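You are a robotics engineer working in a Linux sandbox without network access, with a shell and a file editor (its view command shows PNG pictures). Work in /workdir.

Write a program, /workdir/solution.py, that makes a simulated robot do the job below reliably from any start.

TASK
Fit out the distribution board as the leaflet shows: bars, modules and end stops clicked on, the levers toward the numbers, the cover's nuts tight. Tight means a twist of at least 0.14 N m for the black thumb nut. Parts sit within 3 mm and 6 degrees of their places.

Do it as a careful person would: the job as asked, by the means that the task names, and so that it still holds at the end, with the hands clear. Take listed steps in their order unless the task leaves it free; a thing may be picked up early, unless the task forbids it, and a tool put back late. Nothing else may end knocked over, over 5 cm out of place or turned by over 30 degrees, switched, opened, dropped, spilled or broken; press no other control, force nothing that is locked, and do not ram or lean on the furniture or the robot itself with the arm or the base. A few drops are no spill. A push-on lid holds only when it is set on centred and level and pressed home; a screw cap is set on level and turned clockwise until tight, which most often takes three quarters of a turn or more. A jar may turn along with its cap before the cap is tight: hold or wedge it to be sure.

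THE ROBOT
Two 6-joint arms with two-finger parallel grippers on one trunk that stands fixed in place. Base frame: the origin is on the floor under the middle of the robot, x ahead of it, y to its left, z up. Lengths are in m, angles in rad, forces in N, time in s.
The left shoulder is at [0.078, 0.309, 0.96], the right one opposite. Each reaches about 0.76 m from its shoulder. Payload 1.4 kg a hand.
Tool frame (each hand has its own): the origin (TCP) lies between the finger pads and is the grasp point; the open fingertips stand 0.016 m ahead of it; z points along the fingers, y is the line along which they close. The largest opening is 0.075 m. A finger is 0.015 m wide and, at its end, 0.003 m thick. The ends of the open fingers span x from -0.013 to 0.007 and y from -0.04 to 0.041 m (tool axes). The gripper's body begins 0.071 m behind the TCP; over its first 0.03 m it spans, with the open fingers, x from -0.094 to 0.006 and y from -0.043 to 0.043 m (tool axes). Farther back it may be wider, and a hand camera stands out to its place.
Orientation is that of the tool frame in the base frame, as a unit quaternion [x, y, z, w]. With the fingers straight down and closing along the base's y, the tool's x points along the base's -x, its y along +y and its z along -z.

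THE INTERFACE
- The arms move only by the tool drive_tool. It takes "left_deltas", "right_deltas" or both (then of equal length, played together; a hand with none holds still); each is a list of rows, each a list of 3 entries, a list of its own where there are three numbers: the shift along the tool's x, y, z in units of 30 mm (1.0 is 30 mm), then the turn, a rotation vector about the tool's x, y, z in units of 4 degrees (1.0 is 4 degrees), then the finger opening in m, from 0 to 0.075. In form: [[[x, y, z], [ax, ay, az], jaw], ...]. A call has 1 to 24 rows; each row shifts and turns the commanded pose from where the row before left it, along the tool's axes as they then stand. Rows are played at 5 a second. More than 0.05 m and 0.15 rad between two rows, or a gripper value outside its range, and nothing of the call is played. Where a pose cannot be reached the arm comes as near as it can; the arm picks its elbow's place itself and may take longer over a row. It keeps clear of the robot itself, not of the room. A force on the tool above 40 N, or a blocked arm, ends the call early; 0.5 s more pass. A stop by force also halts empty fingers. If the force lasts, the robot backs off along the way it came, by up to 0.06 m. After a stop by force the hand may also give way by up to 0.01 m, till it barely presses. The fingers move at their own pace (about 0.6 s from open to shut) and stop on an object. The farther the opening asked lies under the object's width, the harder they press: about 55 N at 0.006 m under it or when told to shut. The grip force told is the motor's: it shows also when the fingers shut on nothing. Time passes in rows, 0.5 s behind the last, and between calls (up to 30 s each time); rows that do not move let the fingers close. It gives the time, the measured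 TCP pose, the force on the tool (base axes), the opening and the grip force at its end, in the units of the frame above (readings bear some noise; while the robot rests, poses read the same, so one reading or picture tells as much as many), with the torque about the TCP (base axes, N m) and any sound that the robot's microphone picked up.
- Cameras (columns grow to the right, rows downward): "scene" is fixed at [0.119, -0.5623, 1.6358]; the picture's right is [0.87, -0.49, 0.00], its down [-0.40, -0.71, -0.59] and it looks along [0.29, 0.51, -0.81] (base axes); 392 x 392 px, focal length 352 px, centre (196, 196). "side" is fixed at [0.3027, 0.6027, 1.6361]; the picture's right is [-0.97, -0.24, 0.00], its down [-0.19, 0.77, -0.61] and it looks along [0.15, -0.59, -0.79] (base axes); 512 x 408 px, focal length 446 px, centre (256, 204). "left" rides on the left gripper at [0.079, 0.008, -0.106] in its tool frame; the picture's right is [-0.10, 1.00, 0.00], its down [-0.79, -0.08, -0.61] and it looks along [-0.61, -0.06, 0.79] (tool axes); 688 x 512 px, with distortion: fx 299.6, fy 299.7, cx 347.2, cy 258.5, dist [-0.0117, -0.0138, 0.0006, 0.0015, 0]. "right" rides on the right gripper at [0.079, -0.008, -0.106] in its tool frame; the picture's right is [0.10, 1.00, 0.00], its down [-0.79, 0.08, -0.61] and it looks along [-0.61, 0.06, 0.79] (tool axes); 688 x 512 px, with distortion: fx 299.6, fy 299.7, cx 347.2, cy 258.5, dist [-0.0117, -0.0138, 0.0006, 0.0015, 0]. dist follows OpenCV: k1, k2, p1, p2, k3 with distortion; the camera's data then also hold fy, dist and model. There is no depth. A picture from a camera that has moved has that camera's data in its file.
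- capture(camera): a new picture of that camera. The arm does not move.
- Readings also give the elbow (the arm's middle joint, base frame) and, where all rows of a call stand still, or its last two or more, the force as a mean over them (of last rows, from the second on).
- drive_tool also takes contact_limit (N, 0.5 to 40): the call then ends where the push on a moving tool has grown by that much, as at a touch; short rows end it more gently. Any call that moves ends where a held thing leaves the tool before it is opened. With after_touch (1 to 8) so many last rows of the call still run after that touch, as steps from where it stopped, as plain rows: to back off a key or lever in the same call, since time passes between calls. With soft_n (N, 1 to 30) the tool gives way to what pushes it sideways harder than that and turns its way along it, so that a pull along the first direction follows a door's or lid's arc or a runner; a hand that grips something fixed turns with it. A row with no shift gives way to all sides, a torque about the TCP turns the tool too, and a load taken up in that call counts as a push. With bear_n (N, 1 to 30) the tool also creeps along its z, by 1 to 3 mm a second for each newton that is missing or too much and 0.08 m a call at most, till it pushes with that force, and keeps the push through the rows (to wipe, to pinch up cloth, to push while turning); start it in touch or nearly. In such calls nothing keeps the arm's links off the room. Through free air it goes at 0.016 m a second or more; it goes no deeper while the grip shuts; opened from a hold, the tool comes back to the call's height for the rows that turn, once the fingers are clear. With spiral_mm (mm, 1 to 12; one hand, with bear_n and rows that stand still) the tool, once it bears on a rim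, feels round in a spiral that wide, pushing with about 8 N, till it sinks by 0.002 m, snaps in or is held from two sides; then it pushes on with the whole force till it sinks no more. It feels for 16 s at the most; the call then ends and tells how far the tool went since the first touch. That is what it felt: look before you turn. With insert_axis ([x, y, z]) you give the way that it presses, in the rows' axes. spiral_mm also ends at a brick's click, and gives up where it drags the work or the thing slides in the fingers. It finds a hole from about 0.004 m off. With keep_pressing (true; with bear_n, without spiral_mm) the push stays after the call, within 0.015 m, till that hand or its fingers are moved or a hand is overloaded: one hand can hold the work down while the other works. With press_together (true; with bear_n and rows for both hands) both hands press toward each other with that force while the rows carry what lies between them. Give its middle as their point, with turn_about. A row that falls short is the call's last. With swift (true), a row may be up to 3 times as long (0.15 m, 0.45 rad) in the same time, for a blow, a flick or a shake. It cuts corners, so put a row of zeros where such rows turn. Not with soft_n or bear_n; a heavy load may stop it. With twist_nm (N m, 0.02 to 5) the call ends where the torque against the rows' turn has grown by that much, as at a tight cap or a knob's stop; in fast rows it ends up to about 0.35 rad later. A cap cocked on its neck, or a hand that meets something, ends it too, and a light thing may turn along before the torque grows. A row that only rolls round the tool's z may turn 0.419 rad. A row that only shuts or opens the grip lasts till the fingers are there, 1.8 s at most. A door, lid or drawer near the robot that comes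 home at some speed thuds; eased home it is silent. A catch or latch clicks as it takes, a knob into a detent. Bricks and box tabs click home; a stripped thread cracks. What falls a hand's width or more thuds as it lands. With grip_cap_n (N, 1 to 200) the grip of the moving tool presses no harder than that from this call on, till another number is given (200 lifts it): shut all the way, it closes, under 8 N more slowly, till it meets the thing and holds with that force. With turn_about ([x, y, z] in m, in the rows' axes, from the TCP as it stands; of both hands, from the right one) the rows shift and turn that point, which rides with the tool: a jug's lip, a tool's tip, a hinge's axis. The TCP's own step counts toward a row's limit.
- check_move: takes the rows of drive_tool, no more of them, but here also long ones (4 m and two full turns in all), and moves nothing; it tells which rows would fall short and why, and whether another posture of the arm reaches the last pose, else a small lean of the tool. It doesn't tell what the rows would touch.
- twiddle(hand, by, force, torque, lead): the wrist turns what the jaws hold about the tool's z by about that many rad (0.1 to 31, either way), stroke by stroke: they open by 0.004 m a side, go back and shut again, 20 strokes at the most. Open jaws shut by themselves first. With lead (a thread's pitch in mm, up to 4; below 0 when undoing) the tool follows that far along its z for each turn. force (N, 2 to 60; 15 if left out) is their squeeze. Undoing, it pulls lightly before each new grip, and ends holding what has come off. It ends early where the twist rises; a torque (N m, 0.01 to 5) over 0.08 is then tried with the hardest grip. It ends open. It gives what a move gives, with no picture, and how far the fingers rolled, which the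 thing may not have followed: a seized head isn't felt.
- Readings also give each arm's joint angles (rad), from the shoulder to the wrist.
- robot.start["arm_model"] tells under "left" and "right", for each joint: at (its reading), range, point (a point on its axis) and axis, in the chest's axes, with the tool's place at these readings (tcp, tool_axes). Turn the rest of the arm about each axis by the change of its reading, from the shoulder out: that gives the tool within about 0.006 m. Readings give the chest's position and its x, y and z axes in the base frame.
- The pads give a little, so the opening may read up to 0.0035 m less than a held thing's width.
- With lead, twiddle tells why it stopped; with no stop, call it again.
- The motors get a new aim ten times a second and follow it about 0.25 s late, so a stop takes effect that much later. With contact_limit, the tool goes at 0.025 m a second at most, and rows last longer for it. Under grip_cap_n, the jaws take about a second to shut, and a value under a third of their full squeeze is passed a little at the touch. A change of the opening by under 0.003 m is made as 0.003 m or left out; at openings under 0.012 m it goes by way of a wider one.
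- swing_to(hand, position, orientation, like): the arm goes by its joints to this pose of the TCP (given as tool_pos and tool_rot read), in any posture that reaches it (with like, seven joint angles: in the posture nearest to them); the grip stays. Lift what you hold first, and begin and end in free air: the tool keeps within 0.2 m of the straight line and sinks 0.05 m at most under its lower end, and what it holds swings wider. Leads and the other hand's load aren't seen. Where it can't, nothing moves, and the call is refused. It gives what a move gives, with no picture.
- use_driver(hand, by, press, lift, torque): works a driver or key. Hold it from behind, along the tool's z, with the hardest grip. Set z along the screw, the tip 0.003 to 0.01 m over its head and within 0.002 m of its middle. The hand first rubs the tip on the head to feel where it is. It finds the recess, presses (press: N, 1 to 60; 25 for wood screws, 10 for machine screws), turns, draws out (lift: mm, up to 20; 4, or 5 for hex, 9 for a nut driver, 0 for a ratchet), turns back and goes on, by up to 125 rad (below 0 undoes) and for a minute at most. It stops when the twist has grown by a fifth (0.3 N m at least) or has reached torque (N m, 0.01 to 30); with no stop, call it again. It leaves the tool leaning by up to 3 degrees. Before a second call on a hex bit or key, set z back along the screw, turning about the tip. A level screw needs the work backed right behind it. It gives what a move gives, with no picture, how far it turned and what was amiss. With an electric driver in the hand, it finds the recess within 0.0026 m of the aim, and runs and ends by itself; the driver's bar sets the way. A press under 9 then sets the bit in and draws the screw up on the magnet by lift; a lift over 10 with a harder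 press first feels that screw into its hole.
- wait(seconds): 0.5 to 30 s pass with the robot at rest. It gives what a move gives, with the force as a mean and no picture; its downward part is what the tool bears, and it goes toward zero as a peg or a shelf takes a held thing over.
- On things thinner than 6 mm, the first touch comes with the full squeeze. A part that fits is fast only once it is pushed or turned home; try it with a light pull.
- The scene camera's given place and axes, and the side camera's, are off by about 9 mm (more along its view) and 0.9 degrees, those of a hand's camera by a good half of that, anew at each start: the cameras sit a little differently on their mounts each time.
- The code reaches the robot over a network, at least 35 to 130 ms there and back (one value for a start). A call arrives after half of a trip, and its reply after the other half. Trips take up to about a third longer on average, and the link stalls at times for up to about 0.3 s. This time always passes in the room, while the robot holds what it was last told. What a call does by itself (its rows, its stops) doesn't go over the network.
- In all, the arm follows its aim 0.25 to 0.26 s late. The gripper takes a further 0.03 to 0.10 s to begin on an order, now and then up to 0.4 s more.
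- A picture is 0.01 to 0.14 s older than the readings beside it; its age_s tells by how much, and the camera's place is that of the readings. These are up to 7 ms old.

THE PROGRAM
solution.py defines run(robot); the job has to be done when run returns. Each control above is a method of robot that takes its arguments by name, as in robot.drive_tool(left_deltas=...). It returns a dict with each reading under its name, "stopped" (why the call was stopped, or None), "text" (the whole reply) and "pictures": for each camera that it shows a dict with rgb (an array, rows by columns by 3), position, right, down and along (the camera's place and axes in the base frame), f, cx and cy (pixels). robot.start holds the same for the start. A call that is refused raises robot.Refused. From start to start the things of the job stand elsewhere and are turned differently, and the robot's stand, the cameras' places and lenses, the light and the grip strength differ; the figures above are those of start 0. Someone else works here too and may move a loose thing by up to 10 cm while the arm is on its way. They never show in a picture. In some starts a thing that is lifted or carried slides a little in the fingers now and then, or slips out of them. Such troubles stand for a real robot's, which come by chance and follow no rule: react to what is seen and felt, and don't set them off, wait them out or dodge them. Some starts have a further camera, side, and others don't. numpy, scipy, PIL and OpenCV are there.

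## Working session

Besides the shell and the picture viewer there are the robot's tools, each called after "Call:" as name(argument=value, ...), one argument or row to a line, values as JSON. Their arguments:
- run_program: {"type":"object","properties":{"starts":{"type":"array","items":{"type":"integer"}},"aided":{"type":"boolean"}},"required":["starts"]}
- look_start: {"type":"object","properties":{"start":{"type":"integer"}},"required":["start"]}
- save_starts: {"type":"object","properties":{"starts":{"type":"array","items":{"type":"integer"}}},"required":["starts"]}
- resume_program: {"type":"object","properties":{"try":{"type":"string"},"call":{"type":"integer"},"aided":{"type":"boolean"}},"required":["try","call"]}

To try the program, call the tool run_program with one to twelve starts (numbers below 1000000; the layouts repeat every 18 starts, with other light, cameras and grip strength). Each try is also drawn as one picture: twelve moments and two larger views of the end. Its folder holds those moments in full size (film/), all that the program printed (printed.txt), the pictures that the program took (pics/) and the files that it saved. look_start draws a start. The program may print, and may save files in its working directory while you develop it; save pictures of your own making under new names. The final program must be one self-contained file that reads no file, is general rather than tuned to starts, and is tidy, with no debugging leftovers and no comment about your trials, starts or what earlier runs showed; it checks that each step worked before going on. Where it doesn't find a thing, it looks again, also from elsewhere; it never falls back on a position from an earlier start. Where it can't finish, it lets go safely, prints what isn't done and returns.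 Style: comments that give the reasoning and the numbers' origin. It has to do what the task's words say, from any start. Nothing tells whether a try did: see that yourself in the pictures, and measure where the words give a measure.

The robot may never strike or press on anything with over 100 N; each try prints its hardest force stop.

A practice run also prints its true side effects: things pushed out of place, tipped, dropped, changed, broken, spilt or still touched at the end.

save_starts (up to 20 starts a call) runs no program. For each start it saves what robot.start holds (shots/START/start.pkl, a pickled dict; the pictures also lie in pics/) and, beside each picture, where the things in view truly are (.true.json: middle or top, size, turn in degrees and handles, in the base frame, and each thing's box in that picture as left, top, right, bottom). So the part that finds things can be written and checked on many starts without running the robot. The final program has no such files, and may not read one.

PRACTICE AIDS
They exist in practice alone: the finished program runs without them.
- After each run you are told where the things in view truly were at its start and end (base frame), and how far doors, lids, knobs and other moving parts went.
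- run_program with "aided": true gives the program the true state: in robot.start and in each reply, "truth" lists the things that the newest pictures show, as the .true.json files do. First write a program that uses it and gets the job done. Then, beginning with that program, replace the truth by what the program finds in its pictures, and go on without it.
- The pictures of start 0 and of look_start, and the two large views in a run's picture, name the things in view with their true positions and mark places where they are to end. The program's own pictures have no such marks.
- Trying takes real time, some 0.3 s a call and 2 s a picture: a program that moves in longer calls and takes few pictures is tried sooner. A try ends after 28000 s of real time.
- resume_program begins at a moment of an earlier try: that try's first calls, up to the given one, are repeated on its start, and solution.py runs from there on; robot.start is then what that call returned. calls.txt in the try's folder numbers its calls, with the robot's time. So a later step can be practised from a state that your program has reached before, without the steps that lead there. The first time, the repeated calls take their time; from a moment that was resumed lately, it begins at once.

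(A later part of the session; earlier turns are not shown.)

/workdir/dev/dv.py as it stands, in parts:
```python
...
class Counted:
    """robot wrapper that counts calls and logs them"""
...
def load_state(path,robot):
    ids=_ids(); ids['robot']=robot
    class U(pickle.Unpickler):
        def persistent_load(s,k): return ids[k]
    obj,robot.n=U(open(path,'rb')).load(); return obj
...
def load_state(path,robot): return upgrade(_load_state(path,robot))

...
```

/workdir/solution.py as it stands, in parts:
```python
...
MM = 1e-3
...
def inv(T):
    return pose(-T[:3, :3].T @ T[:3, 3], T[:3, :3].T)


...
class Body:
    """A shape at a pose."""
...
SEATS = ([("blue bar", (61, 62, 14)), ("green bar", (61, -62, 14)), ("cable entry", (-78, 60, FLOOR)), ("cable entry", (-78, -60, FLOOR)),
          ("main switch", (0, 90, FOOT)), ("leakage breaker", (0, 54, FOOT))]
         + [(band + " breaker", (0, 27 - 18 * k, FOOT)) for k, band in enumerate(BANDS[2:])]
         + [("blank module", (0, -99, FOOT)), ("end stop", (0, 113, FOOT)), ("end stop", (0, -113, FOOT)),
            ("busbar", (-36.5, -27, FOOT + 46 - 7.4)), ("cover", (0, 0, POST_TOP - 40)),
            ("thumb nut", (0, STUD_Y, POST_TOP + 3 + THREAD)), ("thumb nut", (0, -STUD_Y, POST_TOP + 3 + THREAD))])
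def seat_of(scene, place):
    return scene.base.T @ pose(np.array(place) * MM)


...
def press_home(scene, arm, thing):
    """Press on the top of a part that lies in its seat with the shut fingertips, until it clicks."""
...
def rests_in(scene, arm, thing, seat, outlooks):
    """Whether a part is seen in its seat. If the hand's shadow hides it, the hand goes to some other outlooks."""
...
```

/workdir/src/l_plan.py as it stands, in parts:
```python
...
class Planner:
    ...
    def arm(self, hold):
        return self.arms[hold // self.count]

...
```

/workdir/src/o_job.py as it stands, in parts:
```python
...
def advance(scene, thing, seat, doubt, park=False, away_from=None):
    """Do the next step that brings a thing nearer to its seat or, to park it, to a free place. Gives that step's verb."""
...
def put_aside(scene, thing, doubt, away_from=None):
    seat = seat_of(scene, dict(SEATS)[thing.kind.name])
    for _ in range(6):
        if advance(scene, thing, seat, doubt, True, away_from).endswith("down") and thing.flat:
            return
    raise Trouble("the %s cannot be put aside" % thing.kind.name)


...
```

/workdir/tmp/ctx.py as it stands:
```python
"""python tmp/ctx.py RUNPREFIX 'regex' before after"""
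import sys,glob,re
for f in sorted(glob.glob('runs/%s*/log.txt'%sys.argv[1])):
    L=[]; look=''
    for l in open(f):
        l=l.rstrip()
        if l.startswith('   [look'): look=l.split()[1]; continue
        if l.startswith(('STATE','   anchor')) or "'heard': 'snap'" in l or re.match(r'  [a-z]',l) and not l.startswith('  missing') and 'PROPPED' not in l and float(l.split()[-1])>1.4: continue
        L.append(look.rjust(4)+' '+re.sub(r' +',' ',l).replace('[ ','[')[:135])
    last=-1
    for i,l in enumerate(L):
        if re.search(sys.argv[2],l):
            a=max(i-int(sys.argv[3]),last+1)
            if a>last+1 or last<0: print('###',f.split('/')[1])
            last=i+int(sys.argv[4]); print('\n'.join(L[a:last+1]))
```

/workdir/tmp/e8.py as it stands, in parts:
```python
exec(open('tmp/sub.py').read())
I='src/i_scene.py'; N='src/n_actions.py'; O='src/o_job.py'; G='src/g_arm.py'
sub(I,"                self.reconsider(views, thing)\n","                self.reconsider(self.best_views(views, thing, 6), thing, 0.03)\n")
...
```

```bash
cd /workdir; python tmp/ctx.py 057_start1[56][28] 'no free way' 5 4 | cut -c1-150 | head -50; python tmp/ctx.py 057_start164 'DROP blank' 1 60 | cut -c1-130 | head -80
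```

```text
### 057_start158
 208  locate main switch edges 0.90/184 colours 0.96 [0.091 -0.15 0.224] [0.072 0.052 -0.016]
 208  closed 45.6 on 46.0 miss [1.527 1.539 1.046]
 208  held main switch edges 0.89/0 shown 1.00 [-0. -0. -0.4][0. 0. -1.] wide 0.91 [0.1 0.1 -0.5][0.2 -0.2 -1.2]
 213 PLAN main switch ofL43/46 taR59/36 fiR30/36 2.1 t=343 call 213 cpu 104
 213  held main switch edges 0.71/0 shown 1.00 [-0. 0. -0.3][0.1 0.1 -1. ] wide 0.71 [-0. 0.1 -0.3][0.2 0.1 -1.1]
 216 main switch: no free way for the right arm
 216 PLAN main switch seL10/46 piL50/45 seL40/45 piL20/45 fiL20/45 2.8 t=351 call 216 cpu 114
 216  held main switch edges 0.88/0 shown 1.00 [0. -0. -0.5][0.1 -0.2 -1. ] wide 0.89 [0.1 0.1 -0.6][0.3 -0.3 -1.2]
 222  locate main switch edges 0.90/154 colours 0.95 [2.842 -2.925 0.189] [0.021 0.012 -0.206]
 222 PLAN main switch piL40/45 seL50/45 piL10/36 fiL10/36 2.1 t=368 call 222 cpu 116
### 057_start162
 306  locate main switch edges 0.69/197 colours 0.80 [-0.13 -0.617 0.035] [0.008 0.001 0.046]
 306  closed 45.5 on 46.0 miss [-0.097 0.563 0.451]
 306  held main switch edges 0.80/0 shown 1.00 [-0.3 0.1 -0.3][0. 0. -0.4] wide 0.80 [-0.3 0.2 -0.3][0.1 -0. -0.4]
 313 PLAN main switch ofL44/46 taR59/36 fiR30/36 2.0 t=549 call 313 cpu 186
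 313  held main switch edges 0.78/0 shown 1.00 [-0.4 0. -0.4][-0. -0.1 -0.2] wide 0.79 [-0.4 0. -0.4][-0.1 -0.1 -0.3]
 315 main switch: no free way for the right arm
 315 PLAN main switch ofL44/46 taR59/36 fiR30/36 2.8 t=554 call 315 cpu 195
 315  held main switch edges 0.81/0 shown 1.00 [-0.4 0.1 -0.3][-0. -0.1 -0.3] wide 0.81 [-0.4 0.1 -0.4][-0.1 -0.1 -0.3]
 317 main switch: no free way for the right arm
 317 PLAN main switch seL10/46 piL30/45 seL60/45 piL10/36 fiL10/36 3.2 t=564 call 317 cpu 204
 317  held main switch edges 0.81/0 shown 1.00 [0.1 0.3 -1.4][-0.1 -3. -0.3] wide 0.79 [-0.1 0.2 -0.8][-0.1 -3.1 -0.4]
 323  locate main switch edges 0.86/169 colours 0.95 [5.942 -0.048 1.272] [0.19 0.028 -0.028]
 323 PLAN main switch piL30/45 seL60/45 piL20/36 fiL20/36 2.8 t=582 call 323 cpu 206
### 057_start164
 574 PLAN blank module fiR10/45 0.3 t=892 call 574 cpu 190
 574 DROP blank module [0.471 -0.204 0.886] height 109 call 575
 574 blank module: the blank module has slipped (emulated)
 574  [call 576 drive_tool] None {'heard': 'thud, thud'}
 574 SURVEY
 574  missing ['blank module']
 574 SURVEY
 574  missing ['blank module']
 574 SURVEY
 574  busbar [0.372 0.447 0.743] 1.33
 574  missing ['blank module']
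 574 SURVEY
 574  busbar [0.371 0.447 0.743] 1.33
 574  blank module [0.481 0.109 0.804] PROPPED 1.01
 574  missing []
 574 PLAN blank module piL17/18 ofL40/18 taR79/45 fiR10/45 3.0 t=1059 call 652 cpu 288
 655  locate blank module edges 0.60/80 colours 0.91 [0.203 -2.641 -0.829] [3.66 -6.322 2.706]
 655 PLAN blank module piL12/18 ofL78/18 taR71/45 fiR20/45 2.8 t=1093 call 655 cpu 293
 657  locate blank module edges 0.55/84 colours 0.92 [1.513 -2.009 0.019] [3.537 1.551 -0.249]
 657  settle 3 [-1.665 1.532 -1.612] miss 2.3 room 0.28 [4.7 -0.8 -0.4]
 662  locate blank module edges 0.59/75 colours 0.92 [0.083 -0.092 0.166] [0.87 -1.001 0.524]
 662  closed 8.0 on 17.6 miss [-0.38 -1.273 -0.231]
 662 blank module: the jaws have missed the blank module
 662 PLAN blank module piL62/18 ofL24/18 taR60/45 fiR10/45 3.0 t=1112 call 669 cpu 298
 671  locate blank module edges 0.32/76 colours 0.79 [-0.229 -1.769 -1.179] [9.226 -1.055 3.572]
 671  locate blank module edges 0.47/65 colours 0.82 [5.379 -2.735 0.785] [8.621 -15.557 3.299]
 671 blank module: the blank module is not where it was
 671 SURVEY
 671  missing ['blank module']
 671 SURVEY
 671  busbar [0.372 0.447 0.743] 1.30
 671  missing ['blank module']
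 671 SURVEY
 671  busbar [0.372 0.447 0.743] 1.38
 671  blank module [0.506 0.108 0.801] PROPPED 1.06
 671  missing []
 671 PLAN blank module piL34/18 ofL75/18 taR88/45 fiR10/45 3.6 t=1253 call 729 cpu 388
 731  locate blank module edges 0.40/108 colours 0.88 [2.048 -4.586 3.789] [8.75 0.319 -3.679]
 731  settle 3 [1.472 0.365 -1.074] miss 1.6 room 1.12 [6.6 -2.6 -2.7]
 736  locate blank module edges 0.35/110 colours 0.75 [-0.406 0.548 -0.489] [3.835 -0.838 3.02 ]
 736  closed 8.4 on 17.6 miss [-0.366 -0.419 -0.324]
 736 blank module: the jaws have missed the blank module
 736 PLAN blank module piL25/18 ofL77/18 taR78/45 fiR20/45 3.8 t=1293 call 741 cpu 392
 743  locate blank module edges 0.53/136 colours 0.90 [0.162 -5.08 0.79 ] [4.322 -2.698 0.007]
 743 PLAN blank module piL9/18 ofL85/18 taR76/45 fiR30/45 3.7 t=1298 call 743 cpu 395
 745  locate blank module edges 0.46/94 colours 0.80 [-2.944 -0.295 -3.797] [6.776 -9.195 1.044]
 745 PLAN blank module piL24/18 ofL80/18 taR69/45 fiR30/45 4.2 t=1303 call 745 cpu 398
 747  locate blank module edges 0.44/94 colours 0.72 [-1.245 0.29 -2.463] [8.09 1.505 -0.123]
 747 PLAN blank module piL33/18 ofL77/18 taR78/45 fiR20/45 3.4 t=1307 call 747 cpu 401
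 749  locate blank module edges 0.43/110 colours 0.81 [0.696 -3.794 2.407] [-0.714 2.125 -0.459]
 754  locate blank module edges 0.53/96 colours 0.81 [0.635 -3.15 -0.641] [-1.249 -2.352 -0.653]
 754  closed 8.7 on 17.6 miss [0.356 -0.306 1.085]
 754 blank module: the jaws have missed the blank module
 754 PLAN blank module piL53/18~5 ofL59/18 taR80/45 fiR10/45 4.4 t=1325 call 760 cpu 405
 763  locate blank module edges 0.35/86 colours 0.88 [1.978 1.589 -2.571] [-8.83 -3.481 -2.346]
 763  locate blank module edges 0.43/92 colours 0.85 [-2.915 3.366 6.269] [-6.703 6.519 -0.585]
 763 blank module: the blank module is not where it was
 763 SURVEY
 763  blank module [0.517 0.107 0.809] PROPPED 1.01
 763  missing []
 763 PLAN blank module piR69/18 seR30/18 piR10/45 fiR10/45 3.1 t=1357 call 783 cpu 432
 786  locate blank module edges 0.22/62 colours 0.54 [1.469 -3.459 -2.228] [3.216 0.931 -2.648]
```

```bash
cd /workdir; python tmp/ctx.py 057_start161 'DROP yellow' 1 45 | cut -c1-130 | head -50; python tmp/ctx.py 057_start162 'DROP green br' 1 36 | cut -c1-130 | head -40; python tmp/ctx.py 057_start166 'DROP green br' 1 16 | cut -c1-130 | head -18; cat tmp/pics.py
```

```text
### 057_start161
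 617  [call 618 drive_tool] None {'heard': 'thud'}
 617 DROP yellow breaker [0.481 -0.008 0.877] height 98 call 618
 617 yellow breaker: the yellow breaker has slipped (emulated)
 617 SURVEY
 617  red breaker [0.396 0.179 0.778] 1.32
 617  missing ['yellow breaker', 'cable entry']
 617 SURVEY
 617  missing ['yellow breaker', 'cable entry']
 617 SURVEY
 617  busbar [0.289 0.029 0.743] 1.37
 617  missing ['yellow breaker', 'cable entry']
 617 SURVEY
 617  busbar [0.289 0.028 0.743] 1.40
 617  red breaker [0.396 0.179 0.778] 1.34
 617  missing ['yellow breaker', 'cable entry']
 617 SURVEY
 617  green breaker [0.593 0.236 0.778] 1.38
 617  missing ['yellow breaker', 'cable entry']
 617 SURVEY
 617  busbar [0.289 0.029 0.743] 1.34
 617  yellow breaker [0.438 -0.169 0.791] PROPPED 1.01
 617  missing ['cable entry']
 617 PLAN yellow breaker piR23/18 ofR58/18 taL72/45 seL20/45 piR40/45 fiR40/45 4.6 t=1399 call 733 cpu 782
 736  locate yellow breaker edges 0.68/77 colours 0.95 [0.326 0.085 -0.247] [-0.062 -0.685 0.049]
 736  settle 3 [0.728 0.44 0.491] miss 0.9 room 0.99 [6. 0.9 0.3]
 741  locate yellow breaker edges 0.39/73 colours 0.88 [0.009 1.2 0.186] [-4.688 1.451 2.005]
 741  closed 6.9 on 17.6 miss [0.439 -0.178 0.413]
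 741 yellow breaker: the jaws have missed the yellow breaker
 741 PLAN yellow breaker piR63/18 ofR57/18 taL23/45 seL0/45 piR40/45 fiR40/45 5.2 t=1443 call 746 cpu 787
 748  locate yellow breaker edges 0.39/39 colours 0.77 [-0.209 1.055 -1.609] [-1.679 -5.046 -0.157]
 751  locate yellow breaker edges 0.21/111 colours 0.64 [0.444 0.312 -0.717] [0.658 -2.514 -0.778]
 751  closed 7.8 on 17.6 miss [0.12 0.324 1.677]
 751 yellow breaker: the jaws have missed the yellow breaker
 751  reconsidered yellow breaker yellow breaker 1.3235606167201701
 751 SURVEY
 751  busbar [0.289 0.028 0.743] 1.36
 751  yellow breaker [0.409 -0.02 0.779] PROPPED 1.06
 751  missing ['cable entry']
 751 PLAN yellow breaker piR25/18 ofR59/18 taL72/45 seL50/45 piR40/45 fiR40/45 5.4 t=1486 call 777 cpu 857
 779  locate yellow breaker edges 0.60/72 colours 0.73 [0.822 -0.118 -0.052] [-4.846 2.041 1.007]
 779  settle 3 [-0.536 -0.452 -0.326] miss 2.9 room 0.33 [-6. -4.6 -0.5]
 784  locate yellow breaker edges 0.57/88 colours 0.73 [1.531 -0.195 -0.583] [-0.668 7.472 0.339]
 784 PLAN yellow breaker piL36/18 ofL46/18 taR48/18 seR10/18 piR40/45 fiR40/45 5.5 t=1527 call 785 cpu 861
 789  locate yellow breaker edges 0.65/86 colours 0.92 [0.218 4.037 -0.009] [-2.358 -0.238 0.252]
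 789  settle 3 [-1.076 0.283 -1.292] miss 1.2 room 0.51 [-1.2 0.3 -1.4]
 794  locate yellow breaker edges 0.17/101 colours 0.60 [1.359 -0.16 -0.009] [-1.703 2.1 -3.086]
 794  closed 6.9 on 17.6 miss [2.995 -2.148 1.842]
### 057_start162
 624 PLAN green breaker fiR40/45 0.8 t=1014 call 624 cpu 258
 624 DROP green breaker [0.48 -0.081 0.899] height 121 call 625
 624 green breaker: the green breaker has slipped (emulated)
 624 SURVEY
 624  missing ['green breaker', 'busbar']
 624 SURVEY
 624  busbar [0.313 0.069 0.743] 1.28
 624  missing ['green breaker']
 624 SURVEY
 624  green breaker [0.516 -0.184 0.806] PROPPED 1.19
 624  missing []
 624 PLAN green breaker piR19/18 ofR42/18 taL68/45 seL10/45 piR40/45 fiR40/45 4.6 t=1151 call 683 cpu 414
 686  locate green breaker edges 0.51/132 colours 0.79 [-1.587 0.389 2.009] [0.011 1.889 -0.163]
 686  settle 3 [-1.702 -0.016 -0.815] miss 1.7 room 0.62 [1.2 0.3 1.9]
 691  locate green breaker edges 0.49/127 colours 0.81 [0.126 2.23 -0.262] [-0.06 0.763 3.238]
 691  closed 7.0 on 17.6 miss [1.621 -1.149 0.4 ]
 691 green breaker: the jaws have missed the green breaker
 691 PLAN green breaker piR29/46 ofR65/46 taL53/18 seL30/18 piR40/45 fiR40/45 5.3 t=1195 call 696 cpu 417
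 698  locate green breaker edges 0.67/66 colours 0.97 [-2.882 0.634 -0.907] [-3.599 1.762 -3.479]
 698  settle 3 [0.219 -0.887 -0.603] miss 0.9 room 0.35 [5.9 -0.9 -0.4]
 703  locate green breaker edges 0.51/69 colours 0.96 [0.433 2.524 0.139] [-3.076 -1.406 0.407]
 703  closed 36.1 on 46.0 miss [0.28 0.913 -0.922]
 703 green breaker: the jaws have missed the green breaker
 703 SURVEY
 703  busbar [0.312 0.07 0.743] 1.23
 703  missing ['green breaker']
 703 SURVEY
 703  busbar [0.313 0.07 0.743] 1.12
 703  green breaker [0.52 -0.19 0.801] PROPPED 1.08
 703  missing []
 703 PLAN green breaker piR37/18 ofR76/18 taL72/45 seL50/45 piR30/45 fiR30/45 5.3 t=1291 call 746 cpu 511
 748  locate green breaker edges 0.53/79 colours 0.88 [2.179 -2.129 4.883] [-4.328 2.827 -1.61 ]
 748 PLAN green breaker piR51/18 ofR59/18 taL81/45 seL40/45 piR40/45 fiR40/45 5.0 t=1324 call 748 cpu 513
 750  locate green breaker edges 0.32/49 colours 0.83 [-0.236 2.78 0.667] [-5.955 -1.074 -0.323]
 750  locate green breaker edges 0.24/78 colours 0.78 [1.103 0.683 9.377] [-10.722 22.393 6.706]
 750 green breaker: the green breaker is not where it was
 750 SURVEY
 750  missing ['green breaker']
### 057_start166
 699  [call 700 drive_tool] None {'heard': 'thud'}
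 699 DROP green breaker [0.478 -0.137 0.873] height 95 call 700
 699 green breaker: the green breaker has slipped (emulated)
 699 SURVEY
 699  busbar [0.322 -0.199 0.743] 1.38
 699  missing ['blue breaker', 'green breaker']
 699 PLAN green breaker piL10/18 seL10/18 piR20/45 fiR20/45 2.1 t=1311 call 720 cpu 600
 723  locate green breaker edges 0.90/184 colours 0.90 [0.953 -1.089 -0.281] [-0.008 -0.02 -0.276]
 725  locate green breaker edges 0.81/190 colours 0.88 [-1.072 0.122 -0.825] [0.054 -0.044 -0.14 ]
 725  settle 5 [1.998 -0.208 -0.03 ] miss 2.0 room 0.58 [1.8 -0.4 0.7]
 725  closed 17.3 on 17.6 miss [-1.82 -0.224 0.355]
 725  held green breaker edges 0.85/0 shown 1.00 [-0.6 0.1 -0.7][-0.4 -0.7 0.6] wide 0.84 [-0.6 0.1 -0.7][-0.5 -0.8 0.6]
 733 PLAN green breaker seL10/18 piR20/45 fiR20/45 2.0 t=1354 call 733 cpu 602
 733  held green breaker edges 0.87/0 shown 1.00 [-0.5 0.1 -0.7][-0.4 -0.7 0.5] wide 0.86 [-0.6 0.2 -0.7][-0.5 -0.8 0.5]
 739  locate green breaker edges 0.93/177 colours 0.88 [0.779 -0.137 -0.147] [-0.02 -0.016 -0.097]
 739 PLAN green breaker piR10/45 fiR10/45 1.0 t=1365 call 739 cpu 604
 742  locate green breaker edges 0.78/249 colours 0.70 [-0.386 0.454 -0.265] [-0.037 -0.032 -0.057]
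import sys,glob,json,cv2,numpy as np
d=glob.glob('runs/'+sys.argv[1]+'*')[0]
ims=[]
for n in sys.argv[2:]:
    f=sorted(glob.glob(d+'/pics/%03d_*.png'%int(n)))[0]
    im=cv2.imread(f)[::-1,::-1].copy(); j=json.load(open(f.replace('.png','.json')))
    cv2.putText(im,f.split('/')[-1],(4,18),0,0.6,(0,255,255),2); print(f.split('/')[-1],np.round(j['position'],3),np.round(j['along'],2)); ims.append(im)
n=min(len(ims),3 if len(ims)>4 else 2)
while len(ims)%n: ims.append(ims[0]*0)
W=np.vstack([np.hstack(ims[i:i+n]) for i in range(0,len(ims),n)])
s=min(1,1600/W.shape[1]); cv2.imwrite('tmp/a.png',cv2.resize(W,None,fx=s,fy=s,interpolation=cv2.INTER_AREA))
```

```bash
cd /workdir; python - <<'E'
import sys; sys.path.insert(0,'tmp'); from sub import sub
sub('src/o_job.py','''        if advance(scene, thing, seat, doubt, True, away_from).endswith("down") and thing.flat:
            return''','''        if advance(scene, thing, seat, doubt, True, away_from) in ("set down", "lay down") and not any(arm.held for arm in scene.arms):
            return''')
E
python tmp/ctx.py 057_start156 'cable entry does not go in' 42 50 | cut -c1-125 | head -100
```

```text
### 057_start156
  87  held cable entry edges 0.83/0 shown 1.00 [-0.3 0.1 -0.2][0. 0.9 -0. ] wide 0.81 [-0.4 0.2 -0.2][0.1 0.7 -0.6]
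  90 PLAN cable entry fiL30/14 0.6 t=154 call 90 cpu 78
  90  held cable entry edges 0.82/0 shown 1.00 [-0.4 -0.1 -0.2][0. 0.8 -0.1] wide 0.77 [-0.2 0.1 -0. ][-0.2 -0.6 -0.8]
  92  held cable entry edges 0.76/0 shown 1.00 [-0.3 -0. -0.2][0. 0.9 -0.1] wide 0.75 [-0.4 0.1 -0. ][-0.6 0.2 -1.1]
  96  settle 4 [0.483 -0.031 1.287] miss 0.6 room 1.10 [1.6 -0.6 1.9]
  96  hover off [0.5 -0. 26.3] turn [-0.1 -0. 0.2] F [1.6 -0.6 1.9] w 13.0
  96  lowered off [-0.6 -0.4 5. ] turn [0. 0.1 -0.1] F [-2.1 1.6 6.5] w 13.0 aim [0. 0.]
  96  pressed off [0.6 0.9 4.6] turn [0.4 -0.2 -0. ] F [4.4 -2.8 -1.2] w 13.0 False
  96  settle 4 [-0.831 0.411 -1.891] miss 1.1 room 1.10 [5.2 -3.5 -1.2]
  96  hover off [-0.3 1.6 23.1] turn [-0.1 0.2 -0.2] F [5.2 -3.5 -1.2] w 13.0
  96  lowered off [0.9 0.4 4.8] turn [0.1 0. -0.1] F [-0.8 0. 5.9] w 13.0 aim [0.3 1. ]
  96  pressed off [1.1 1. 4.5] turn [0.5 -0.2 -0.1] F [-2.9 0.8 0.8] w 13.0 False
  96  settle 4 [-0.725 -0.288 0.424] miss 0.8 room 1.10 [3.1 -1.8 -2.6]
  96  hover off [-1. 2. 25.4] turn [0.2 0.6 -0.2] F [3.1 -1.8 -2.6] w 13.0
  96  lowered off [0.4 -1.8 18.8] turn [-0.9 0. -0. ] F [-3.5 3.1 12.1] w 13.0 aim [-0.2 1.8]
  96  held cable entry edges 0.79/0 shown 0.99 [-0.4 -0. -0.3][0. 0.8 -0. ] wide 0.77 [-0.4 0.1 -0.1][-0.1 0.1 -0.9]
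 117  settle 4 [-0.477 -0.932 0.811] miss 1.1 room 1.10 [3.2 -1. -0.8]
 117  hover off [-1.1 3.3 25.8] turn [-0.1 0.1 -0.2] F [3.2 -1. -0.8] w 13.0
 117  lowered off [-0.1 2. 20.4] turn [-0.6 -0.1 0.3] F [-3.1 2.5 13.9] w 13.0 aim [-0.2 1.8]
 117  settle 4 [-0.602 0.647 -0.73 ] miss 0.9 room 1.10 [0.7 0. -2. ]
 117  hover off [-1.8 3.7 24.3] turn [0.1 0.3 0.1] F [0.7 0. -2. ] w 13.0
 117  lowered off [0.9 1.7 20.4] turn [-0.5 -0.6 0.3] F [-2.7 3. 12.9] w 13.0 aim [-0.7 0.8]
 117  hover off [-2.2 3.1 24.6] turn [0.1 0.2 -0.2] F [-1.1 -0.8 -0.7] w 13.0
 117  lowered off [1.8 -0.4 20.6] turn [-0.7 -0.7 0. ] F [-2.4 2.3 13.9] w 13.0 aim [-1. 0.8]
 117  held cable entry edges 0.80/0 shown 1.00 [-0.4 -0.1 -0.3][0. 0.9 -0.1] wide 0.80 [-0.4 0.1 -0.2][0.2 0.3 -1.1]
 136  hover off [-3.6 -0.4 26.3] turn [0.2 0.5 -0.2] F [2.9 -0.9 -3.1] w 13.0
 136  lowered off [-0.7 -1.8 17.9] turn [-0.4 -0.4 0.2] F [-1. 4.1 10.5] w 13.0 aim [-0.5 -2.5]
 136  settle 4 [-1.485 0.057 -0.077] miss 1.5 room 1.10 [-1.8 0.6 -0.8]
 136  hover off [-4.3 -1.2 24.9] turn [0.1 0.1 -0.1] F [-1.8 0.6 -0.8] w 13.0
 136  lowered off [-3. -2.2 19.9] turn [-0.2 0.1 0.2] F [-4.3 4.6 14.1] w 13.0 aim [-0. -3.2]
 136  hover off [-1. -2.1 25.6] turn [-0.1 0. -0. ] F [0.4 -0.5 -0.4] w 13.0
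 136  lowered off [-0.1 -4.2 19.7] turn [-0.9 -0.2 -0. ] F [-6.9 5.8 12.9] w 13.0 aim [-0. -3.2]
 136  held cable entry edges 0.86/0 shown 1.00 [-0.4 -0. -0.3][0. 0.9 -0. ] wide 0.86 [-0.4 -0. -0.2][0.1 0.5 -0.2]
 153  hover off [-0.3 -0.2 24.5] turn [0. 0.4 -0.1] F [3.9 -3.1 -2.8] w 13.0
 153  lowered off [-0.1 -2.8 19. ] turn [-0.3 -0. 0.1] F [-2.4 2.5 11.7] w 13.0 aim [0.5 -2.5]
 153  settle 4 [0.393 -0.742 -0.074] miss 0.8 room 1.10 [3.8 -3. -0.8]
 153  hover off [-1.2 1.4 24.9] turn [0.1 0.2 -0.2] F [3.8 -3. -0.8] w 13.0
 153  lowered off [-2.9 0.8 19.8] turn [-0.1 0.2 0.1] F [-2.4 2.7 12.9] w 13.0 aim [-0.7 0. ]
 153  settle 4 [-1.925 0.288 0.368] miss 1.9 room 1.10 [0.9 -0.7 -0.9]
 153  hover off [-2.3 2. 25.4] turn [-0. 0.1 -0. ] F [0.9 -0.7 -0.9] w 13.0
 153  lowered off [0.1 0. 4.4] turn [-0.1 -0.2 0.1] F [-3.3 2.2 6. ] w 13.0 aim [-0.7 0. ]
 153  pressed off [0.1 0.7 3.5] turn [0.5 -0.4 0. ] F [-4.2 1.6 -0.5] w 13.0 False
 153 cable entry: the cable entry does not go in
 153 PLAN cable entry seL30/14 piL0/14 fiL0/14 1.3 t=248 call 172 cpu 81
 153  held cable entry edges 0.81/0 shown 1.00 [-0.4 -0. -0.3][0. 1. -0.] wide 0.85 [-0.4 0.1 -0.2][0.6 1.2 -0.8]
 178  locate cable entry edges 0.87/97 colours 0.83 [1.799 -1.636 0.149] [0.035 -0.017 -0.225]
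 178 PLAN cable entry piL0/14 fiL0/14 0.3 t=259 call 178 cpu 82
 182  locate cable entry edges 0.83/111 colours 0.84 [-1.623 1.627 -0.082] [0.019 0.049 -0.398]
 184  locate cable entry edges 0.81/111 colours 0.85 [-0.756 0.566 -0.036] [0.004 0.065 0.171]
 184  settle 5 [1.156 0.15 0.706] miss 1.3 room 0.36 [1.6 0.6 1.8]
 184  closed 13.0 on 14.0 miss [0.39 -0.019 -0.212]
 184  held cable entry edges 0.92/0 shown 1.00 [-0.5 -0.1 -0.3][0.2 -0.8 -0.1] wide 0.93 [-0.5 -0. -0.3][0.7 -1.4 -0.1]
 192 PLAN cable entry fiL1/14 0.1 t=277 call 192 cpu 84
 192  held cable entry edges 0.92/0 shown 1.00 [-0.6 0. -0.3][0.1 -0.5 -0.1] wide 0.93 [-0.6 0.1 -0.3][0.6 -1.1 -0.1]
 195  held cable entry edges 0.91/0 shown 1.00 [-0.6 0.1 -0.3][0.1 -0.5 -0.2] wide 0.90 [-0.6 0.1 -0.3][0.5 -0.9 -0.4]
 199  hover off [0.2 -0.5 25.4] turn [0.2 0.1 -0.1] F [4. -2.8 -1.7] w 13.0
 199  lowered off [-0.6 0.2 -0.2] turn [0.2 0. 0. ] F [2.2 -2.3 4.1] w 13.0 aim [0. 0.]
 199  pressed off [-0.7 -0.3 0.1] turn [0.3 -0. 0. ] F [0.7 1.3 0.3] w 13.0 False
 208  locate cable entry edges 0.78/96 colours 0.88 [0.429 0.418 0.207] [-0.515 0.231 -0.315]
 208  rests [-0.388 -0.316 0.205] [0.512 -0.236 -0.315] 1.66
 208 ===== 3 cable entry
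 208 PLAN cable entry drR35/0! inf t=300 call 208 cpu 87
 211  locate cable entry edges 0.89/92 colours 0.83 [-1.702 3.033 -0.364] [0.033 0.097 0.648]
 211  settle 3 [-1.21 -0.928 -1.657] miss 1.6 room 0.57 [-1.3 0. -0.7]
 218  locate cable entry edges 0.21/111 colours 0.75 [10.118 23.109 -0.024] [0.002 -0.009 10.426]
 218  locate cable entry edges 0.08/111 colours 0.18 [0.605 -0.473 0.048] [0.002 -0.007 -1.761]
 218  locate cable entry edges 0.21/111 colours 0.75 [10.118 23.109 -0.024] [0.002 -0.009 10.426]
 218 cable entry: the cable entry is not where it was
 218 SURVEY
 218  green breaker [0.554 0.23 0.778] 1.40
 218  busbar [0.352 -0.037 0.754] PROPPED 1.17
 218  missing []
 218 PLAN cable entry drR30/0! inf t=349 call 239 cpu 106
 241  locate cable entry edges 0.83/102 colours 0.88 [-1.065 2.483 -1.121] [-0.041 0.109 -0.058]
 241  settle 3 [1.58 -0.16 1.596] miss 1.7 room 0.57 [-8.3 -1.2 1.4]
 241  [call 246 drive_tool] stopped in row 7 (right hand): the force on the tool passed its limit at 40 N (the readings are f
 241 cable entry: the right arm was stopped: stopped in row 7 (right hand): the force on the tool passed its limit at 40 N (t
 241 PLAN cable entry drR30/0! inf t=379 call 247 cpu 108
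 250  locate cable entry edges 0.21/132 colours 0.69 [-0.27 -3.655 0.063] [-0.022 0.011 -0.997]
 250  locate cable entry edges 0.28/132 colours 0.76 [-2.215 -3.062 -0.071] [0.002 0.001 5.903]
 250 cable entry: the cable entry is not where it was
 250 SURVEY
 250  yellow breaker [0.538 0.171 0.778] 1.35
 250  green breaker [0.554 0.23 0.778] 1.36
 250  main switch [0.308 0.293 0.758] 1.37
 250  busbar [0.352 -0.038 0.754] PROPPED 1.27
 250  missing []
 250 PLAN blue breaker piR0/45 seR0/45 piR20/45 fiR20/45 1.8 t=412 call 272 cpu 128
 274  locate blue breaker edges 0.84/252 colours 0.93 [0.879 0.888 -0.61 ] [0.031 0.134 -0.023]
 276  locate blue breaker edges 0.80/231 colours 0.93 [-0.229 -0.05 0.028] [-0.072 0.08 0.052]
 276  settle 5 [1.206 0.257 2.144] miss 1.9 room 0.31 [0.2 -1.2 -2.1]
 276  closed 44.6 on 45.0 miss [0.666 -1.413 -2.159]
 276  held blue breaker edges 0.86/0 shown 1.00 [0.3 0. -0.1][-0.5 0.3 0.1] wide 0.85 [0.3 0. -0.2][-0.6 0.3 0.1]
```

```bash
cd /workdir; python tmp/ctx.py 057_start165 '===== [01] ' 0 130 | grep -vE 'held|hover off|settle' | cut -c1-125 | head -120
```

```text
### 057_start165
     ===== 0 blue bar
     PLAN blue bar piL0/22 ofL47/22 taR49/12 fiR41/12 5.1 t=29 call 29 cpu 53
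  31  locate blue bar edges 0.90/92 colours 0.95 [-0.049 0.339 0.336] [0.08 -0. -0.053]
  36  locate blue bar edges 0.92/95 colours 0.96 [-0.16 0.721 -0.03 ] [0.005 -0.001 0.105]
  36  closed 21.4 on 22.0 miss [0.701 0.144 0.524]
  43 PLAN blue bar ofL47/22 taR49/12 fiR41/12 4.8 t=73 call 43 cpu 56
  47  locate blue bar edges 0.66/89 colours 0.76 [-3.063 -1.175 2.234] [-0.493 -0.553 -0.239]
  49  locate blue bar edges 0.70/89 colours 0.75 [-0.437 -1.153 0.39 ] [0.728 0.685 -0.359]
  49  closed 11.8 on 12.0 miss [-0.075 1.056 1.043]
  55 PLAN blue bar fiR41/12 3.3 t=93 call 55 cpu 58
  60  lowered off [0.7 -0.5 8.7] turn [0.4 0.2 -0.1] F [1.3 -1. 6.9] w 11.8 aim [0. 0.]
  60  pressed off [0.4 -2.1 6.8] turn [0.2 0.6 -0.4] F [11. 1.9 0.8] w 11.8 False
  60  lowered off [2.2 -1.1 8.4] turn [0.4 -0. -0.3] F [5.4 1.3 6.8] w 11.8 aim [-0. -2.5]
  60  pressed off [0.7 -3.1 5.2] turn [0.2 0.4 -0.6] F [7.8 1. 1.5] w 11.8 False
  71  lowered off [1.4 -2.1 5.8] turn [0.4 -0.1 -0.1] F [-0.8 -1.4 5. ] w 11.8 aim [-0. -2.7]
  71  pressed off [0.2 -2.1 3.5] turn [0.3 0.3 -0.2] F [-3.4 -1.3 2.4] w 11.8 False
  71  lowered off [1.3 -2.1 5.9] turn [0.7 -0.4 0. ] F [-3.7 -1. 5.8] w 11.8 aim [-0.3 -3.2]
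  71  pressed off [1.3 -3.9 3.5] turn [0.6 -0. -0.3] F [14.3 2.3 1.8] w 11.8 False
  83  lowered off [1.8 0. 7.1] turn [0.5 -0.4 0.1] F [5.6 -0.3 5.1] w 11.8 aim [0.3 0.7]
  83  pressed off [0.4 -1.1 4.2] turn [0.5 -0.1 -0.2] F [13.9 2.6 1.7] w 11.8 False
  83  lowered off [1.6 -0.9 7. ] turn [0.4 -0.7 0.1] F [4. -0.2 4.6] w 11.8 aim [-0.8 -2.7]
  83  pressed off [0.7 -1.3 3.9] turn [0.2 -0.1 -0.3] F [-0.5 -0.5 1.4] w 11.8 False
  95  lowered off [-0.7 -2.5 5.7] turn [0.2 -0.5 0.1] F [-4.7 -0.2 1.1] w 11.8 aim [-0.8 -2.7]
  95  pressed off [0.8 -1.8 4.2] turn [0.2 -0.5 0.1] F [-5.4 -1.6 3.7] w 11.8 False
  95  lowered off [0.7 -0.3 5.7] turn [0.3 -0.6 -0.1] F [-14.2 -3.5 4.2] w 11.8 aim [-0.2 1.3]
  95  pressed off [0.8 -1.5 3.6] turn [0.1 -0.5 -0.3] F [-3.9 -0.7 3.3] w 11.8 False
 105  lowered off [0.1 -0.6 6.3] turn [-0. -0.3 -0.2] F [-0.5 -0.7 3.3] w 11.8 aim [-0.2 1.5]
 105  pressed off [0.4 -2. 3.5] turn [-0.3 -0.7 -0.3] F [11.6 2.5 1.2] w 11.8 False
 105  lowered off [0.1 -0.2 6. ] turn [-0.1 0. -0.1] F [-14.6 -2.5 4. ] w 11.8 aim [-0.2 1.5]
 105  pressed off [-0.3 -0.1 6.3] turn [-0.6 0.4 -0.1] F [8.7 -0.1 2.4] w 11.8 False
 118  lowered off [-0.2 2.9 6. ] turn [0. -0.3 -0. ] F [7.8 0.9 4.7] w 11.8 aim [0. 1.7]
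 118  pressed off [-0.5 1.9 5.6] turn [-0.3 0.3 -0. ] F [-16.8 -3.4 1.8] w 11.8 False
 118  lowered off [-0.3 2.6 5.8] turn [0.1 -0.1 0. ] F [8.4 0.6 4.4] w 11.8 aim [0. 1.5]
 118  pressed off [-0.8 3.6 6.2] turn [0.1 0. 0. ] F [-2.3 -0.6 2.3] w 11.8 False
 118 blue bar: the blue bar does not go in
 118 PLAN blue bar fiR39/12 4.1 t=189 call 130 cpu 61
 137  lowered off [3.2 1.4 6.2] turn [-0. -0.7 0.2] F [-3.8 -0.4 3.5] w 11.8 aim [0. 0.]
 137  pressed off [2.8 1.3 6.1] turn [-0.3 -0.7 0.1] F [-1. -0.4 3.4] w 11.8 False
 137  lowered off [-0. -0.8 6.2] turn [0.1 -0.1 0.1] F [-2.9 -0.9 4.5] w 11.8 aim [-0. -0.7]
 137  pressed off [-0.3 -2. 6.1] turn [-0.2 0.1 0.1] F [-4. -0.4 2. ] w 11.8 False
 149  lowered off [4.9 0.7 7.5] turn [0.4 -1.2 -0.1] F [4.3 1. 2.4] w 11.8 aim [0.2 -0. ]
 149  lowered off [-0.1 -0.4 6.8] turn [0.5 -0.4 -0.1] F [-6.3 -1.3 1.3] w 11.8 aim [0.5 -0.5]
 149  pressed off [0.2 -3.9 4.3] turn [-0. 0. -0.5] F [9.8 1.9 0.7] w 11.8 False
 162  lowered off [1.1 -2.2 5.2] turn [-0.1 -0.5 -0.1] F [2.9 0. 1.9] w 11.8 aim [0.5 -1.5]
 162  pressed off [1.2 -4. 5. ] turn [-0.4 -0.3 -0.2] F [-12.7 -1.8 0.7] w 11.8 False
 162  lowered off [-0.1 -0.2 5.4] turn [-0. 0.2 0. ] F [-8. -1.4 2. ] w 11.8 aim [0.5 0.2]
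 162  pressed off [-0.3 -2. 2.2] turn [-0.7 0.5 -0.2] F [-6.2 -1.5 1.8] w 11.8 False
 175  locate blue bar edges 0.84/133 colours 0.80 [-0.406 -2.818 3.271] [-0.286 0.105 -0.11 ]
 175  rests [-0.458 -2.827 3.24 ] [-0.286 0.113 -0.107] 1.63
 175 PLAN blue bar piR30/12!~-5 fiR30/12 5.4 t=240 call 175 cpu 66
 179  locate blue bar edges 0.78/99 colours 0.61 [0.837 2.766 -2.325] [0.547 -3.488 0.085]
 184  locate blue bar edges 0.61/114 colours 0.63 [-0.001 0.22 -0.333] [-0.56 1.278 -0.095]
 184  closed 12.7 on 12.0 miss [0.085 -0.987 -1.193]
 189 PLAN blue bar fiR29/12 2.1 t=261 call 189 cpu 68
 196  lowered off [2.4 -0.8 2.6] turn [0.1 -0.4 -0.1] F [-0.3 -0.3 2.1] w 12.2 aim [0. 0.]
 196  pressed off [1.8 -2.2 -1.2] turn [-0.5 -0. -0.5] F [-12.6 -1. 1.7] w 12.3 True
 196  [call 203 drive_tool] None {'heard': 'pop'}
 196 ===== 1 green bar
 196 PLAN green bar piR20/22 ofR52/22 taL45/12 seL10/12 piR20/12 fiR21/12 5.6 t=278 call 204 cpu 72
 206  locate green bar edges 0.81/111 colours 0.88 [0.804 -0.518 0.184] [-0.018 0.016 0.009]
 208  locate green bar edges 0.61/111 colours 0.72 [-0.31 -0.174 0.074] [-0.007 0. -0.03 ]
 208  closed 21.3 on 22.0 miss [-0.456 0.677 1.291]
 212 PLAN green bar ofR52/22 taL45/12 seL10/12 piR20/12 fiR21/12 5.4 t=291 call 212 cpu 76
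 216  locate green bar edges 0.78/102 colours 0.70 [-3.65 4.448 3.628] [-1.588 3.348 -4.102]
 218  locate green bar edges 0.74/99 colours 0.67 [0.086 0.645 0.029] [-0.695 0.236 -0.804]
 218  closed 11.9 on 12.0 miss [-1.029 -0.472 -0.01 ]
 226 PLAN green bar seL9/12 piR20/12 fiR21/12 4.1 t=314 call 226 cpu 81
 232  locate green bar edges 0.61/111 colours 0.82 [-3.632 1.896 0.269] [0.022 0.066 -0.566]
 232 PLAN green bar piR20/12 fiR21/12 3.0 t=328 call 232 cpu 84
 235  locate green bar edges 0.77/135 colours 0.85 [0.553 -0.095 0.205] [0.008 0.039 -0.338]
 237  locate green bar edges 0.66/132 colours 0.85 [0.314 0.746 0.094] [-0.003 0.022 0.269]
 237  closed 11.9 on 12.0 miss [0.769 -0.005 -0.392]
 241 PLAN green bar fiR21/12 2.9 t=346 call 241 cpu 86
 248  lowered off [0.1 -1.2 2.8] turn [-0.1 -0.2 -0.1] F [7.1 0.5 5.2] w 11.8 aim [0. 0.]
 248  pressed off [0.5 -0.7 1.3] turn [-0.2 -0.2 0.1] F [10.2 1.6 2.8] w 11.8 False
 255  locate green bar edges 0.78/135 colours 0.86 [-0.29 -1.302 4.08 ] [1.624 -0.474 -0.126]
 255  rests [-0.214 -0.975 4.039] [1.62 -0.481 -0.126] 1.64
 255 PLAN green bar piR24/12~10 fiR21/12 4.3 t=365 call 255 cpu 91
 257  locate green bar edges 0.73/133 colours 0.82 [-0.552 -6.054 4.551] [-4.916 -1.935 -0.407]
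 257 PLAN green bar piR21/12~10 fiR21/12 4.0 t=370 call 257 cpu 95
 259  locate green bar edges 0.60/134 colours 0.84 [-0.742 0.827 3.52 ] [-2.681 -1.034 0.008]
 264  locate green bar edges 0.60/132 colours 0.80 [-0.012 -2.003 0.017] [-1.412 -4.799 0.22 ]
 264  closed 7.3 on 12.0 miss [1.288 -1.49 -0.471]
 264 green bar: the jaws have missed the green bar
 264 PLAN green bar piR9/12 fiR13/12 3.7 t=390 call 272 cpu 101
 275  locate green bar edges 0.41/110 colours 0.72 [0.041 0.066 0.837] [-0.918 5.205 -1.745]
 280  locate green bar edges 0.48/111 colours 0.71 [0.371 -0.126 -0.635] [-3.131 1.669 0.229]
 280 green bar: the right arm cannot reach there
 280 PLAN green bar piR11/12~-10 fiR13/12 4.4 t=410 call 281 cpu 106
 283  locate green bar edges 0.35/128 colours 0.71 [-0.273 -0.957 -2.09 ] [-1.143 -1.361 -1.265]
 283  locate green bar edges 0.32/153 colours 0.41 [3.479 -0.795 2.048] [-8.038 -25.848 4.435]
 283 green bar: the green bar is not where it was
 283 SURVEY
 283  leakage breaker [0.653 -0.476 0.758] 1.33
 283  green bar [0.603 -0.196 0.766] PROPPED 1.48
 283  missing []
 283 PLAN green bar piR31/12!~10 fiR31/12 5.4 t=443 call 304 cpu 130
 306  locate green bar edges 0.79/132 colours 0.84 [-0.601 -6.697 6.262] [-3.565 -5.032 -0.006]
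 306 PLAN green bar piR13/12~10 fiR8/12 4.7 t=470 call 306 cpu 135
 309  locate green bar edges 0.49/137 colours 0.83 [-0.646 4.086 3.773] [-2.288 0.049 -0.438]
 314  locate green bar edges 0.41/134 colours 0.76 [-0.578 0.09 -0.109] [1.613 -0.494 0.173]
 314  closed 7.4 on 12.0 miss [-0.497 -1.902 -3.12 ]
 314 green bar: the jaws have missed the green bar
 314 PLAN green bar piR18/12~5 fiR21/12 4.6 t=489 call 319 cpu 140
 321  locate green bar edges 0.73/137 colours 0.84 [1.469 -1.071 -3.624] [6.064 2.317 -0.043]
 326  locate green bar edges 0.79/133 colours 0.83 [0.363 0.556 -1.783] [1.068 0.535 -0.039]
 326  closed 12.0 on 12.0 miss [-0.518 -0.439 -0.319]
 332 PLAN green bar fiR25/12 1.5 t=507 call 332 cpu 142
 332  * slid [0.7 -0.2 0. ][-5.4 4.9 0.3] 0.71 0.84
 339  lowered off [0.6 -0.9 4.8] turn [-0. -0. -0.] F [-1.5 -0.6 2.5] w 11.9 aim [0. 0.]
 339  pressed off [-0.3 -2.3 1.9] turn [-0.7 0.3 -0.1] F [-1.8 -0.4 0.7] w 11.9 True
 339 ===== 2 cable entry
 339 PLAN cable entry piL30/14 fiL30/14 0.7 t=525 call 347 cpu 144
 350  locate cable entry edges 0.91/106 colours 0.90 [-0.058 0.065 0.54 ] [0.05 -0.007 0.055]
 352  locate cable entry edges 0.83/99 colours 0.89 [-0.231 1.227 0.03 ] [0.013 -0.028 0.5 ]
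 352  closed 13.2 on 14.0 miss [-1.456 -1.755 -0.023]
 359 PLAN cable entry fiL30/14 0.6 t=540 call 359 cpu 145
 366  lowered off [-0.5 0.1 -0.9] turn [0. 0.1 0.1] F [-1.9 1.6 3.3] w 13.0 aim [0. 0.]
 366  pressed off [-0.7 -0.1 -0.5] turn [0. 0.1 0.1] F [-6.6 4. 1.4] w 13.0 False
```

```bash
cd /workdir; python - <<'E'
import sys; sys.path.insert(0,'tmp'); from sub import sub
sub('src/o_job.py','''        if advance(scene, thing, seat, doubt, True, away_from) in ("set down", "lay down") and not any(arm.held for arm in scene.arms):
            return''','''        if advance(scene, thing, seat, doubt, True, away_from) in ("set down", "lay down"):
            return''')
E
cat > tmp/mk.sh <<'E'
# mk.sh RUN CALL INDEX : try press_home on the bar from that state
(cat dev/head.txt; cat <<F
lib.DEBUG=1
@logged
def run(robot):
    robot=Counted(robot); sc=load_state('/workdir/runs/$1/a$2.state',robot)
    name,place=SEATS[$3]; seat=seat_of(sc,place); thing=next(t for t in sc.things if t.kind.name==name)
    arm=sc.arms[1]; print('before',(inv(seat)@thing.T)[:3,3]/MM, arm.clicked)
    press_home(sc,arm,Body(thing.shape,seat)); print('clicked',arm.clicked)
    print(rests_in(sc,arm,thing,thing.T,()),(inv(seat)@thing.T)[:3,3]/MM)
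F
) > solution.py
E
sh tmp/mk.sh 057_start165 175 0; ls runs/057_start165/a175.state runs/057_start165/a255.state runs/052_start129/a71.state
```

```text
runs/052_start129/a71.state
runs/057_start165/a175.state
runs/057_start165/a255.state
```

Call:
resume_program(
  try="057_start165",
  call=175,
)

```text
start 165: the program ran to its end; ended at 255 s after 13 calls; force stops 0; side effects: none; picture: runs/058_start165/film.png
truly, at the start (base frame, m): black cable entry middle [0.421, 0.22, 0.751], turned 25.0 degrees; black cable entry middle [0.501, -0.472, 0.751], turned 170.0 degrees; copper busbar middle [0.439, -0.119, 0.743], turned -85.0 degrees; board cover middle [0.722, -0.133, 0.771], turned -86.0 degrees; wide red main switch middle [0.749, 0.105, 0.758], turned 38.0 degrees; wide black leakage breaker middle [0.644, -0.482, 0.758], turned -76.0 degrees; yellow band breaker middle [0.626, 0.073, 0.778], turned -90.0 degrees; blue band breaker middle [0.436, 0.1, 0.778], turned -92.0 degrees; blue band breaker middle [0.623, -0.368, 0.778], turned -81.0 degrees; red band breaker middle [0.488, -0.323, 0.778], turned -99.0 degrees; green band breaker middle [0.615, 0.154, 0.778], turned -66.0 degrees; red band breaker middle [0.496, 0.05, 0.778], turned -84.0 degrees; green band breaker middle [0.456, -0.384, 0.778], turned -83.0 degrees; plain blank module middle [0.78, -0.388, 0.749], turned -127.0 degrees; grey end stop middle [0.631, 0.25, 0.745], turned 103.0 degrees; black thumb nut middle [0.556, 0.226, 0.747], turned -139.0 degrees
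truly, at the end (base frame, m): black cable entry middle [0.421, 0.22, 0.751], turned 25.0 degrees; black cable entry middle [0.501, -0.472, 0.751], turned 170.0 degrees; copper busbar middle [0.439, -0.119, 0.743], turned -85.0 degrees; board cover middle [0.722, -0.133, 0.771], turned -86.0 degrees; wide red main switch middle [0.749, 0.105, 0.758], turned 38.0 degrees; wide black leakage breaker middle [0.644, -0.482, 0.758], turned -76.0 degrees; yellow band breaker middle [0.626, 0.073, 0.778], turned -90.0 degrees; blue band breaker middle [0.436, 0.1, 0.778], turned -92.0 degrees; blue band breaker middle [0.623, -0.368, 0.778], turned -81.0 degrees; red band breaker middle [0.488, -0.323, 0.778], turned -99.0 degrees; green band breaker middle [0.615, 0.154, 0.778], turned -66.0 degrees; red band breaker middle [0.496, 0.05, 0.778], turned -84.0 degrees; green band breaker middle [0.456, -0.384, 0.778], turned -83.0 degrees; plain blank module middle [0.78, -0.388, 0.749], turned -127.0 degrees; grey end stop middle [0.631, 0.25, 0.745], turned 103.0 degrees; black thumb nut middle [0.556, 0.226, 0.747], turned -139.0 degrees
```

```bash
cd /workdir; cat $(ls -d runs/* | tail -1)/log.txt | cut -c1-150 | head -30
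```

```text
before [-0.458 -2.827  3.24 ] False
   settle 3 [ 2.123 -0.688  2.203] miss 2.3 room 0.35 [5.7 1.6 1.3]
   settle 4 [1.144 0.712 2.367] miss 1.5 room 0.44 [ 1.  -0.2  0.6]
   [call 186 drive_tool] None {'heard': 'snap'}
clicked True
   anchor 0.85/450 [ 0.097  0.183 -0.131] [-0.041 -0.022 -0.005]
   [look 188 right]
   locate blue bar edges 0.89/133 colours 0.83 [ 0.675 -0.236 -0.832] [-1.451  0.377  0.077]
   rests [ 0.599 -0.51  -0.822] [-1.447  0.387  0.076] 1.72
True [ 0.138 -3.343  2.419]
wall 12 cpu 1
```

```bash
cd /workdir; sh tmp/mk.sh 052_start129 71 0
```

```text
(no output)
```

Call:
resume_program(
  try="052_start129",
  call=71,
)

```text
start 129: the program ran to its end; ended at 128 s after 12 calls; force stops 0; side effects: none; picture: runs/059_start129/film.png
truly, at the start (base frame, m): black cable entry middle [0.421, 0.22, 0.751], turned 25.0 degrees; black cable entry middle [0.501, -0.472, 0.751], turned 170.0 degrees; copper busbar middle [0.439, -0.119, 0.743], turned -85.0 degrees; board cover middle [0.722, -0.133, 0.771], turned -86.0 degrees; wide red main switch middle [0.749, 0.105, 0.758], turned 38.0 degrees; wide black leakage breaker middle [0.644, -0.482, 0.758], turned -76.0 degrees; yellow band breaker middle [0.626, 0.073, 0.778], turned -90.0 degrees; blue band breaker middle [0.436, 0.1, 0.778], turned -92.0 degrees; blue band breaker middle [0.623, -0.368, 0.778], turned -81.0 degrees; red band breaker middle [0.488, -0.323, 0.778], turned -99.0 degrees; green band breaker middle [0.615, 0.154, 0.778], turned -66.0 degrees; red band breaker middle [0.496, 0.05, 0.778], turned -84.0 degrees; green band breaker middle [0.456, -0.384, 0.778], turned -83.0 degrees; plain blank module middle [0.78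, -0.388, 0.749], turned -127.0 degrees; grey end stop middle [0.631, 0.25, 0.745], turned 103.0 degrees; black thumb nut middle [0.556, 0.226, 0.747], turned -139.0 degrees
truly, at the end (base frame, m): black cable entry middle [0.421, 0.22, 0.751], turned 25.0 degrees; black cable entry middle [0.501, -0.472, 0.751], turned 170.0 degrees; copper busbar middle [0.439, -0.119, 0.743], turned -85.0 degrees; board cover middle [0.722, -0.133, 0.771], turned -86.0 degrees; wide red main switch middle [0.749, 0.105, 0.758], turned 38.0 degrees; wide black leakage breaker middle [0.644, -0.482, 0.758], turned -76.0 degrees; yellow band breaker middle [0.626, 0.073, 0.778], turned -90.0 degrees; blue band breaker middle [0.436, 0.1, 0.778], turned -92.0 degrees; blue band breaker middle [0.623, -0.368, 0.778], turned -81.0 degrees; red band breaker middle [0.488, -0.323, 0.778], turned -99.0 degrees; green band breaker middle [0.615, 0.154, 0.778], turned -66.0 degrees; red band breaker middle [0.496, 0.05, 0.778], turned -84.0 degrees; green band breaker middle [0.456, -0.384, 0.778], turned -83.0 degrees; plain blank module middle [0.78, -0.388, 0.749], turned -127.0 degrees; grey end stop middle [0.631, 0.25, 0.745], turned 103.0 degrees; black thumb nut middle [0.556, 0.226, 0.747], turned -139.0 degrees
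```

```bash
cd /workdir; cat $(ls -d runs/* | tail -1)/log.txt | cut -c1-150 | head -30; sh tmp/mk.sh 057_start165 255 1
```

```text
before [-0.592  0.517  3.772] False
   settle 3 [0.902 1.082 1.39 ] miss 1.5 room 0.45 [ 5.8  2.4 -0.2]
   [call 81 drive_tool] None {'heard': 'snap'}
clicked True
   anchor 0.80/450 [0.233 0.231 0.165] [ 0.023 -0.009 -0.014]
   [look 83 right]
   locate blue bar edges 0.69/132 colours 0.81 [ 0.77  -2.012  0.402] [ 1.182 -0.18  -0.229]
   rests [ 0.791 -1.762  0.444] [ 1.176 -0.195 -0.238] 1.50
True [ 0.194 -1.256  4.177]
wall 11 cpu 1
```

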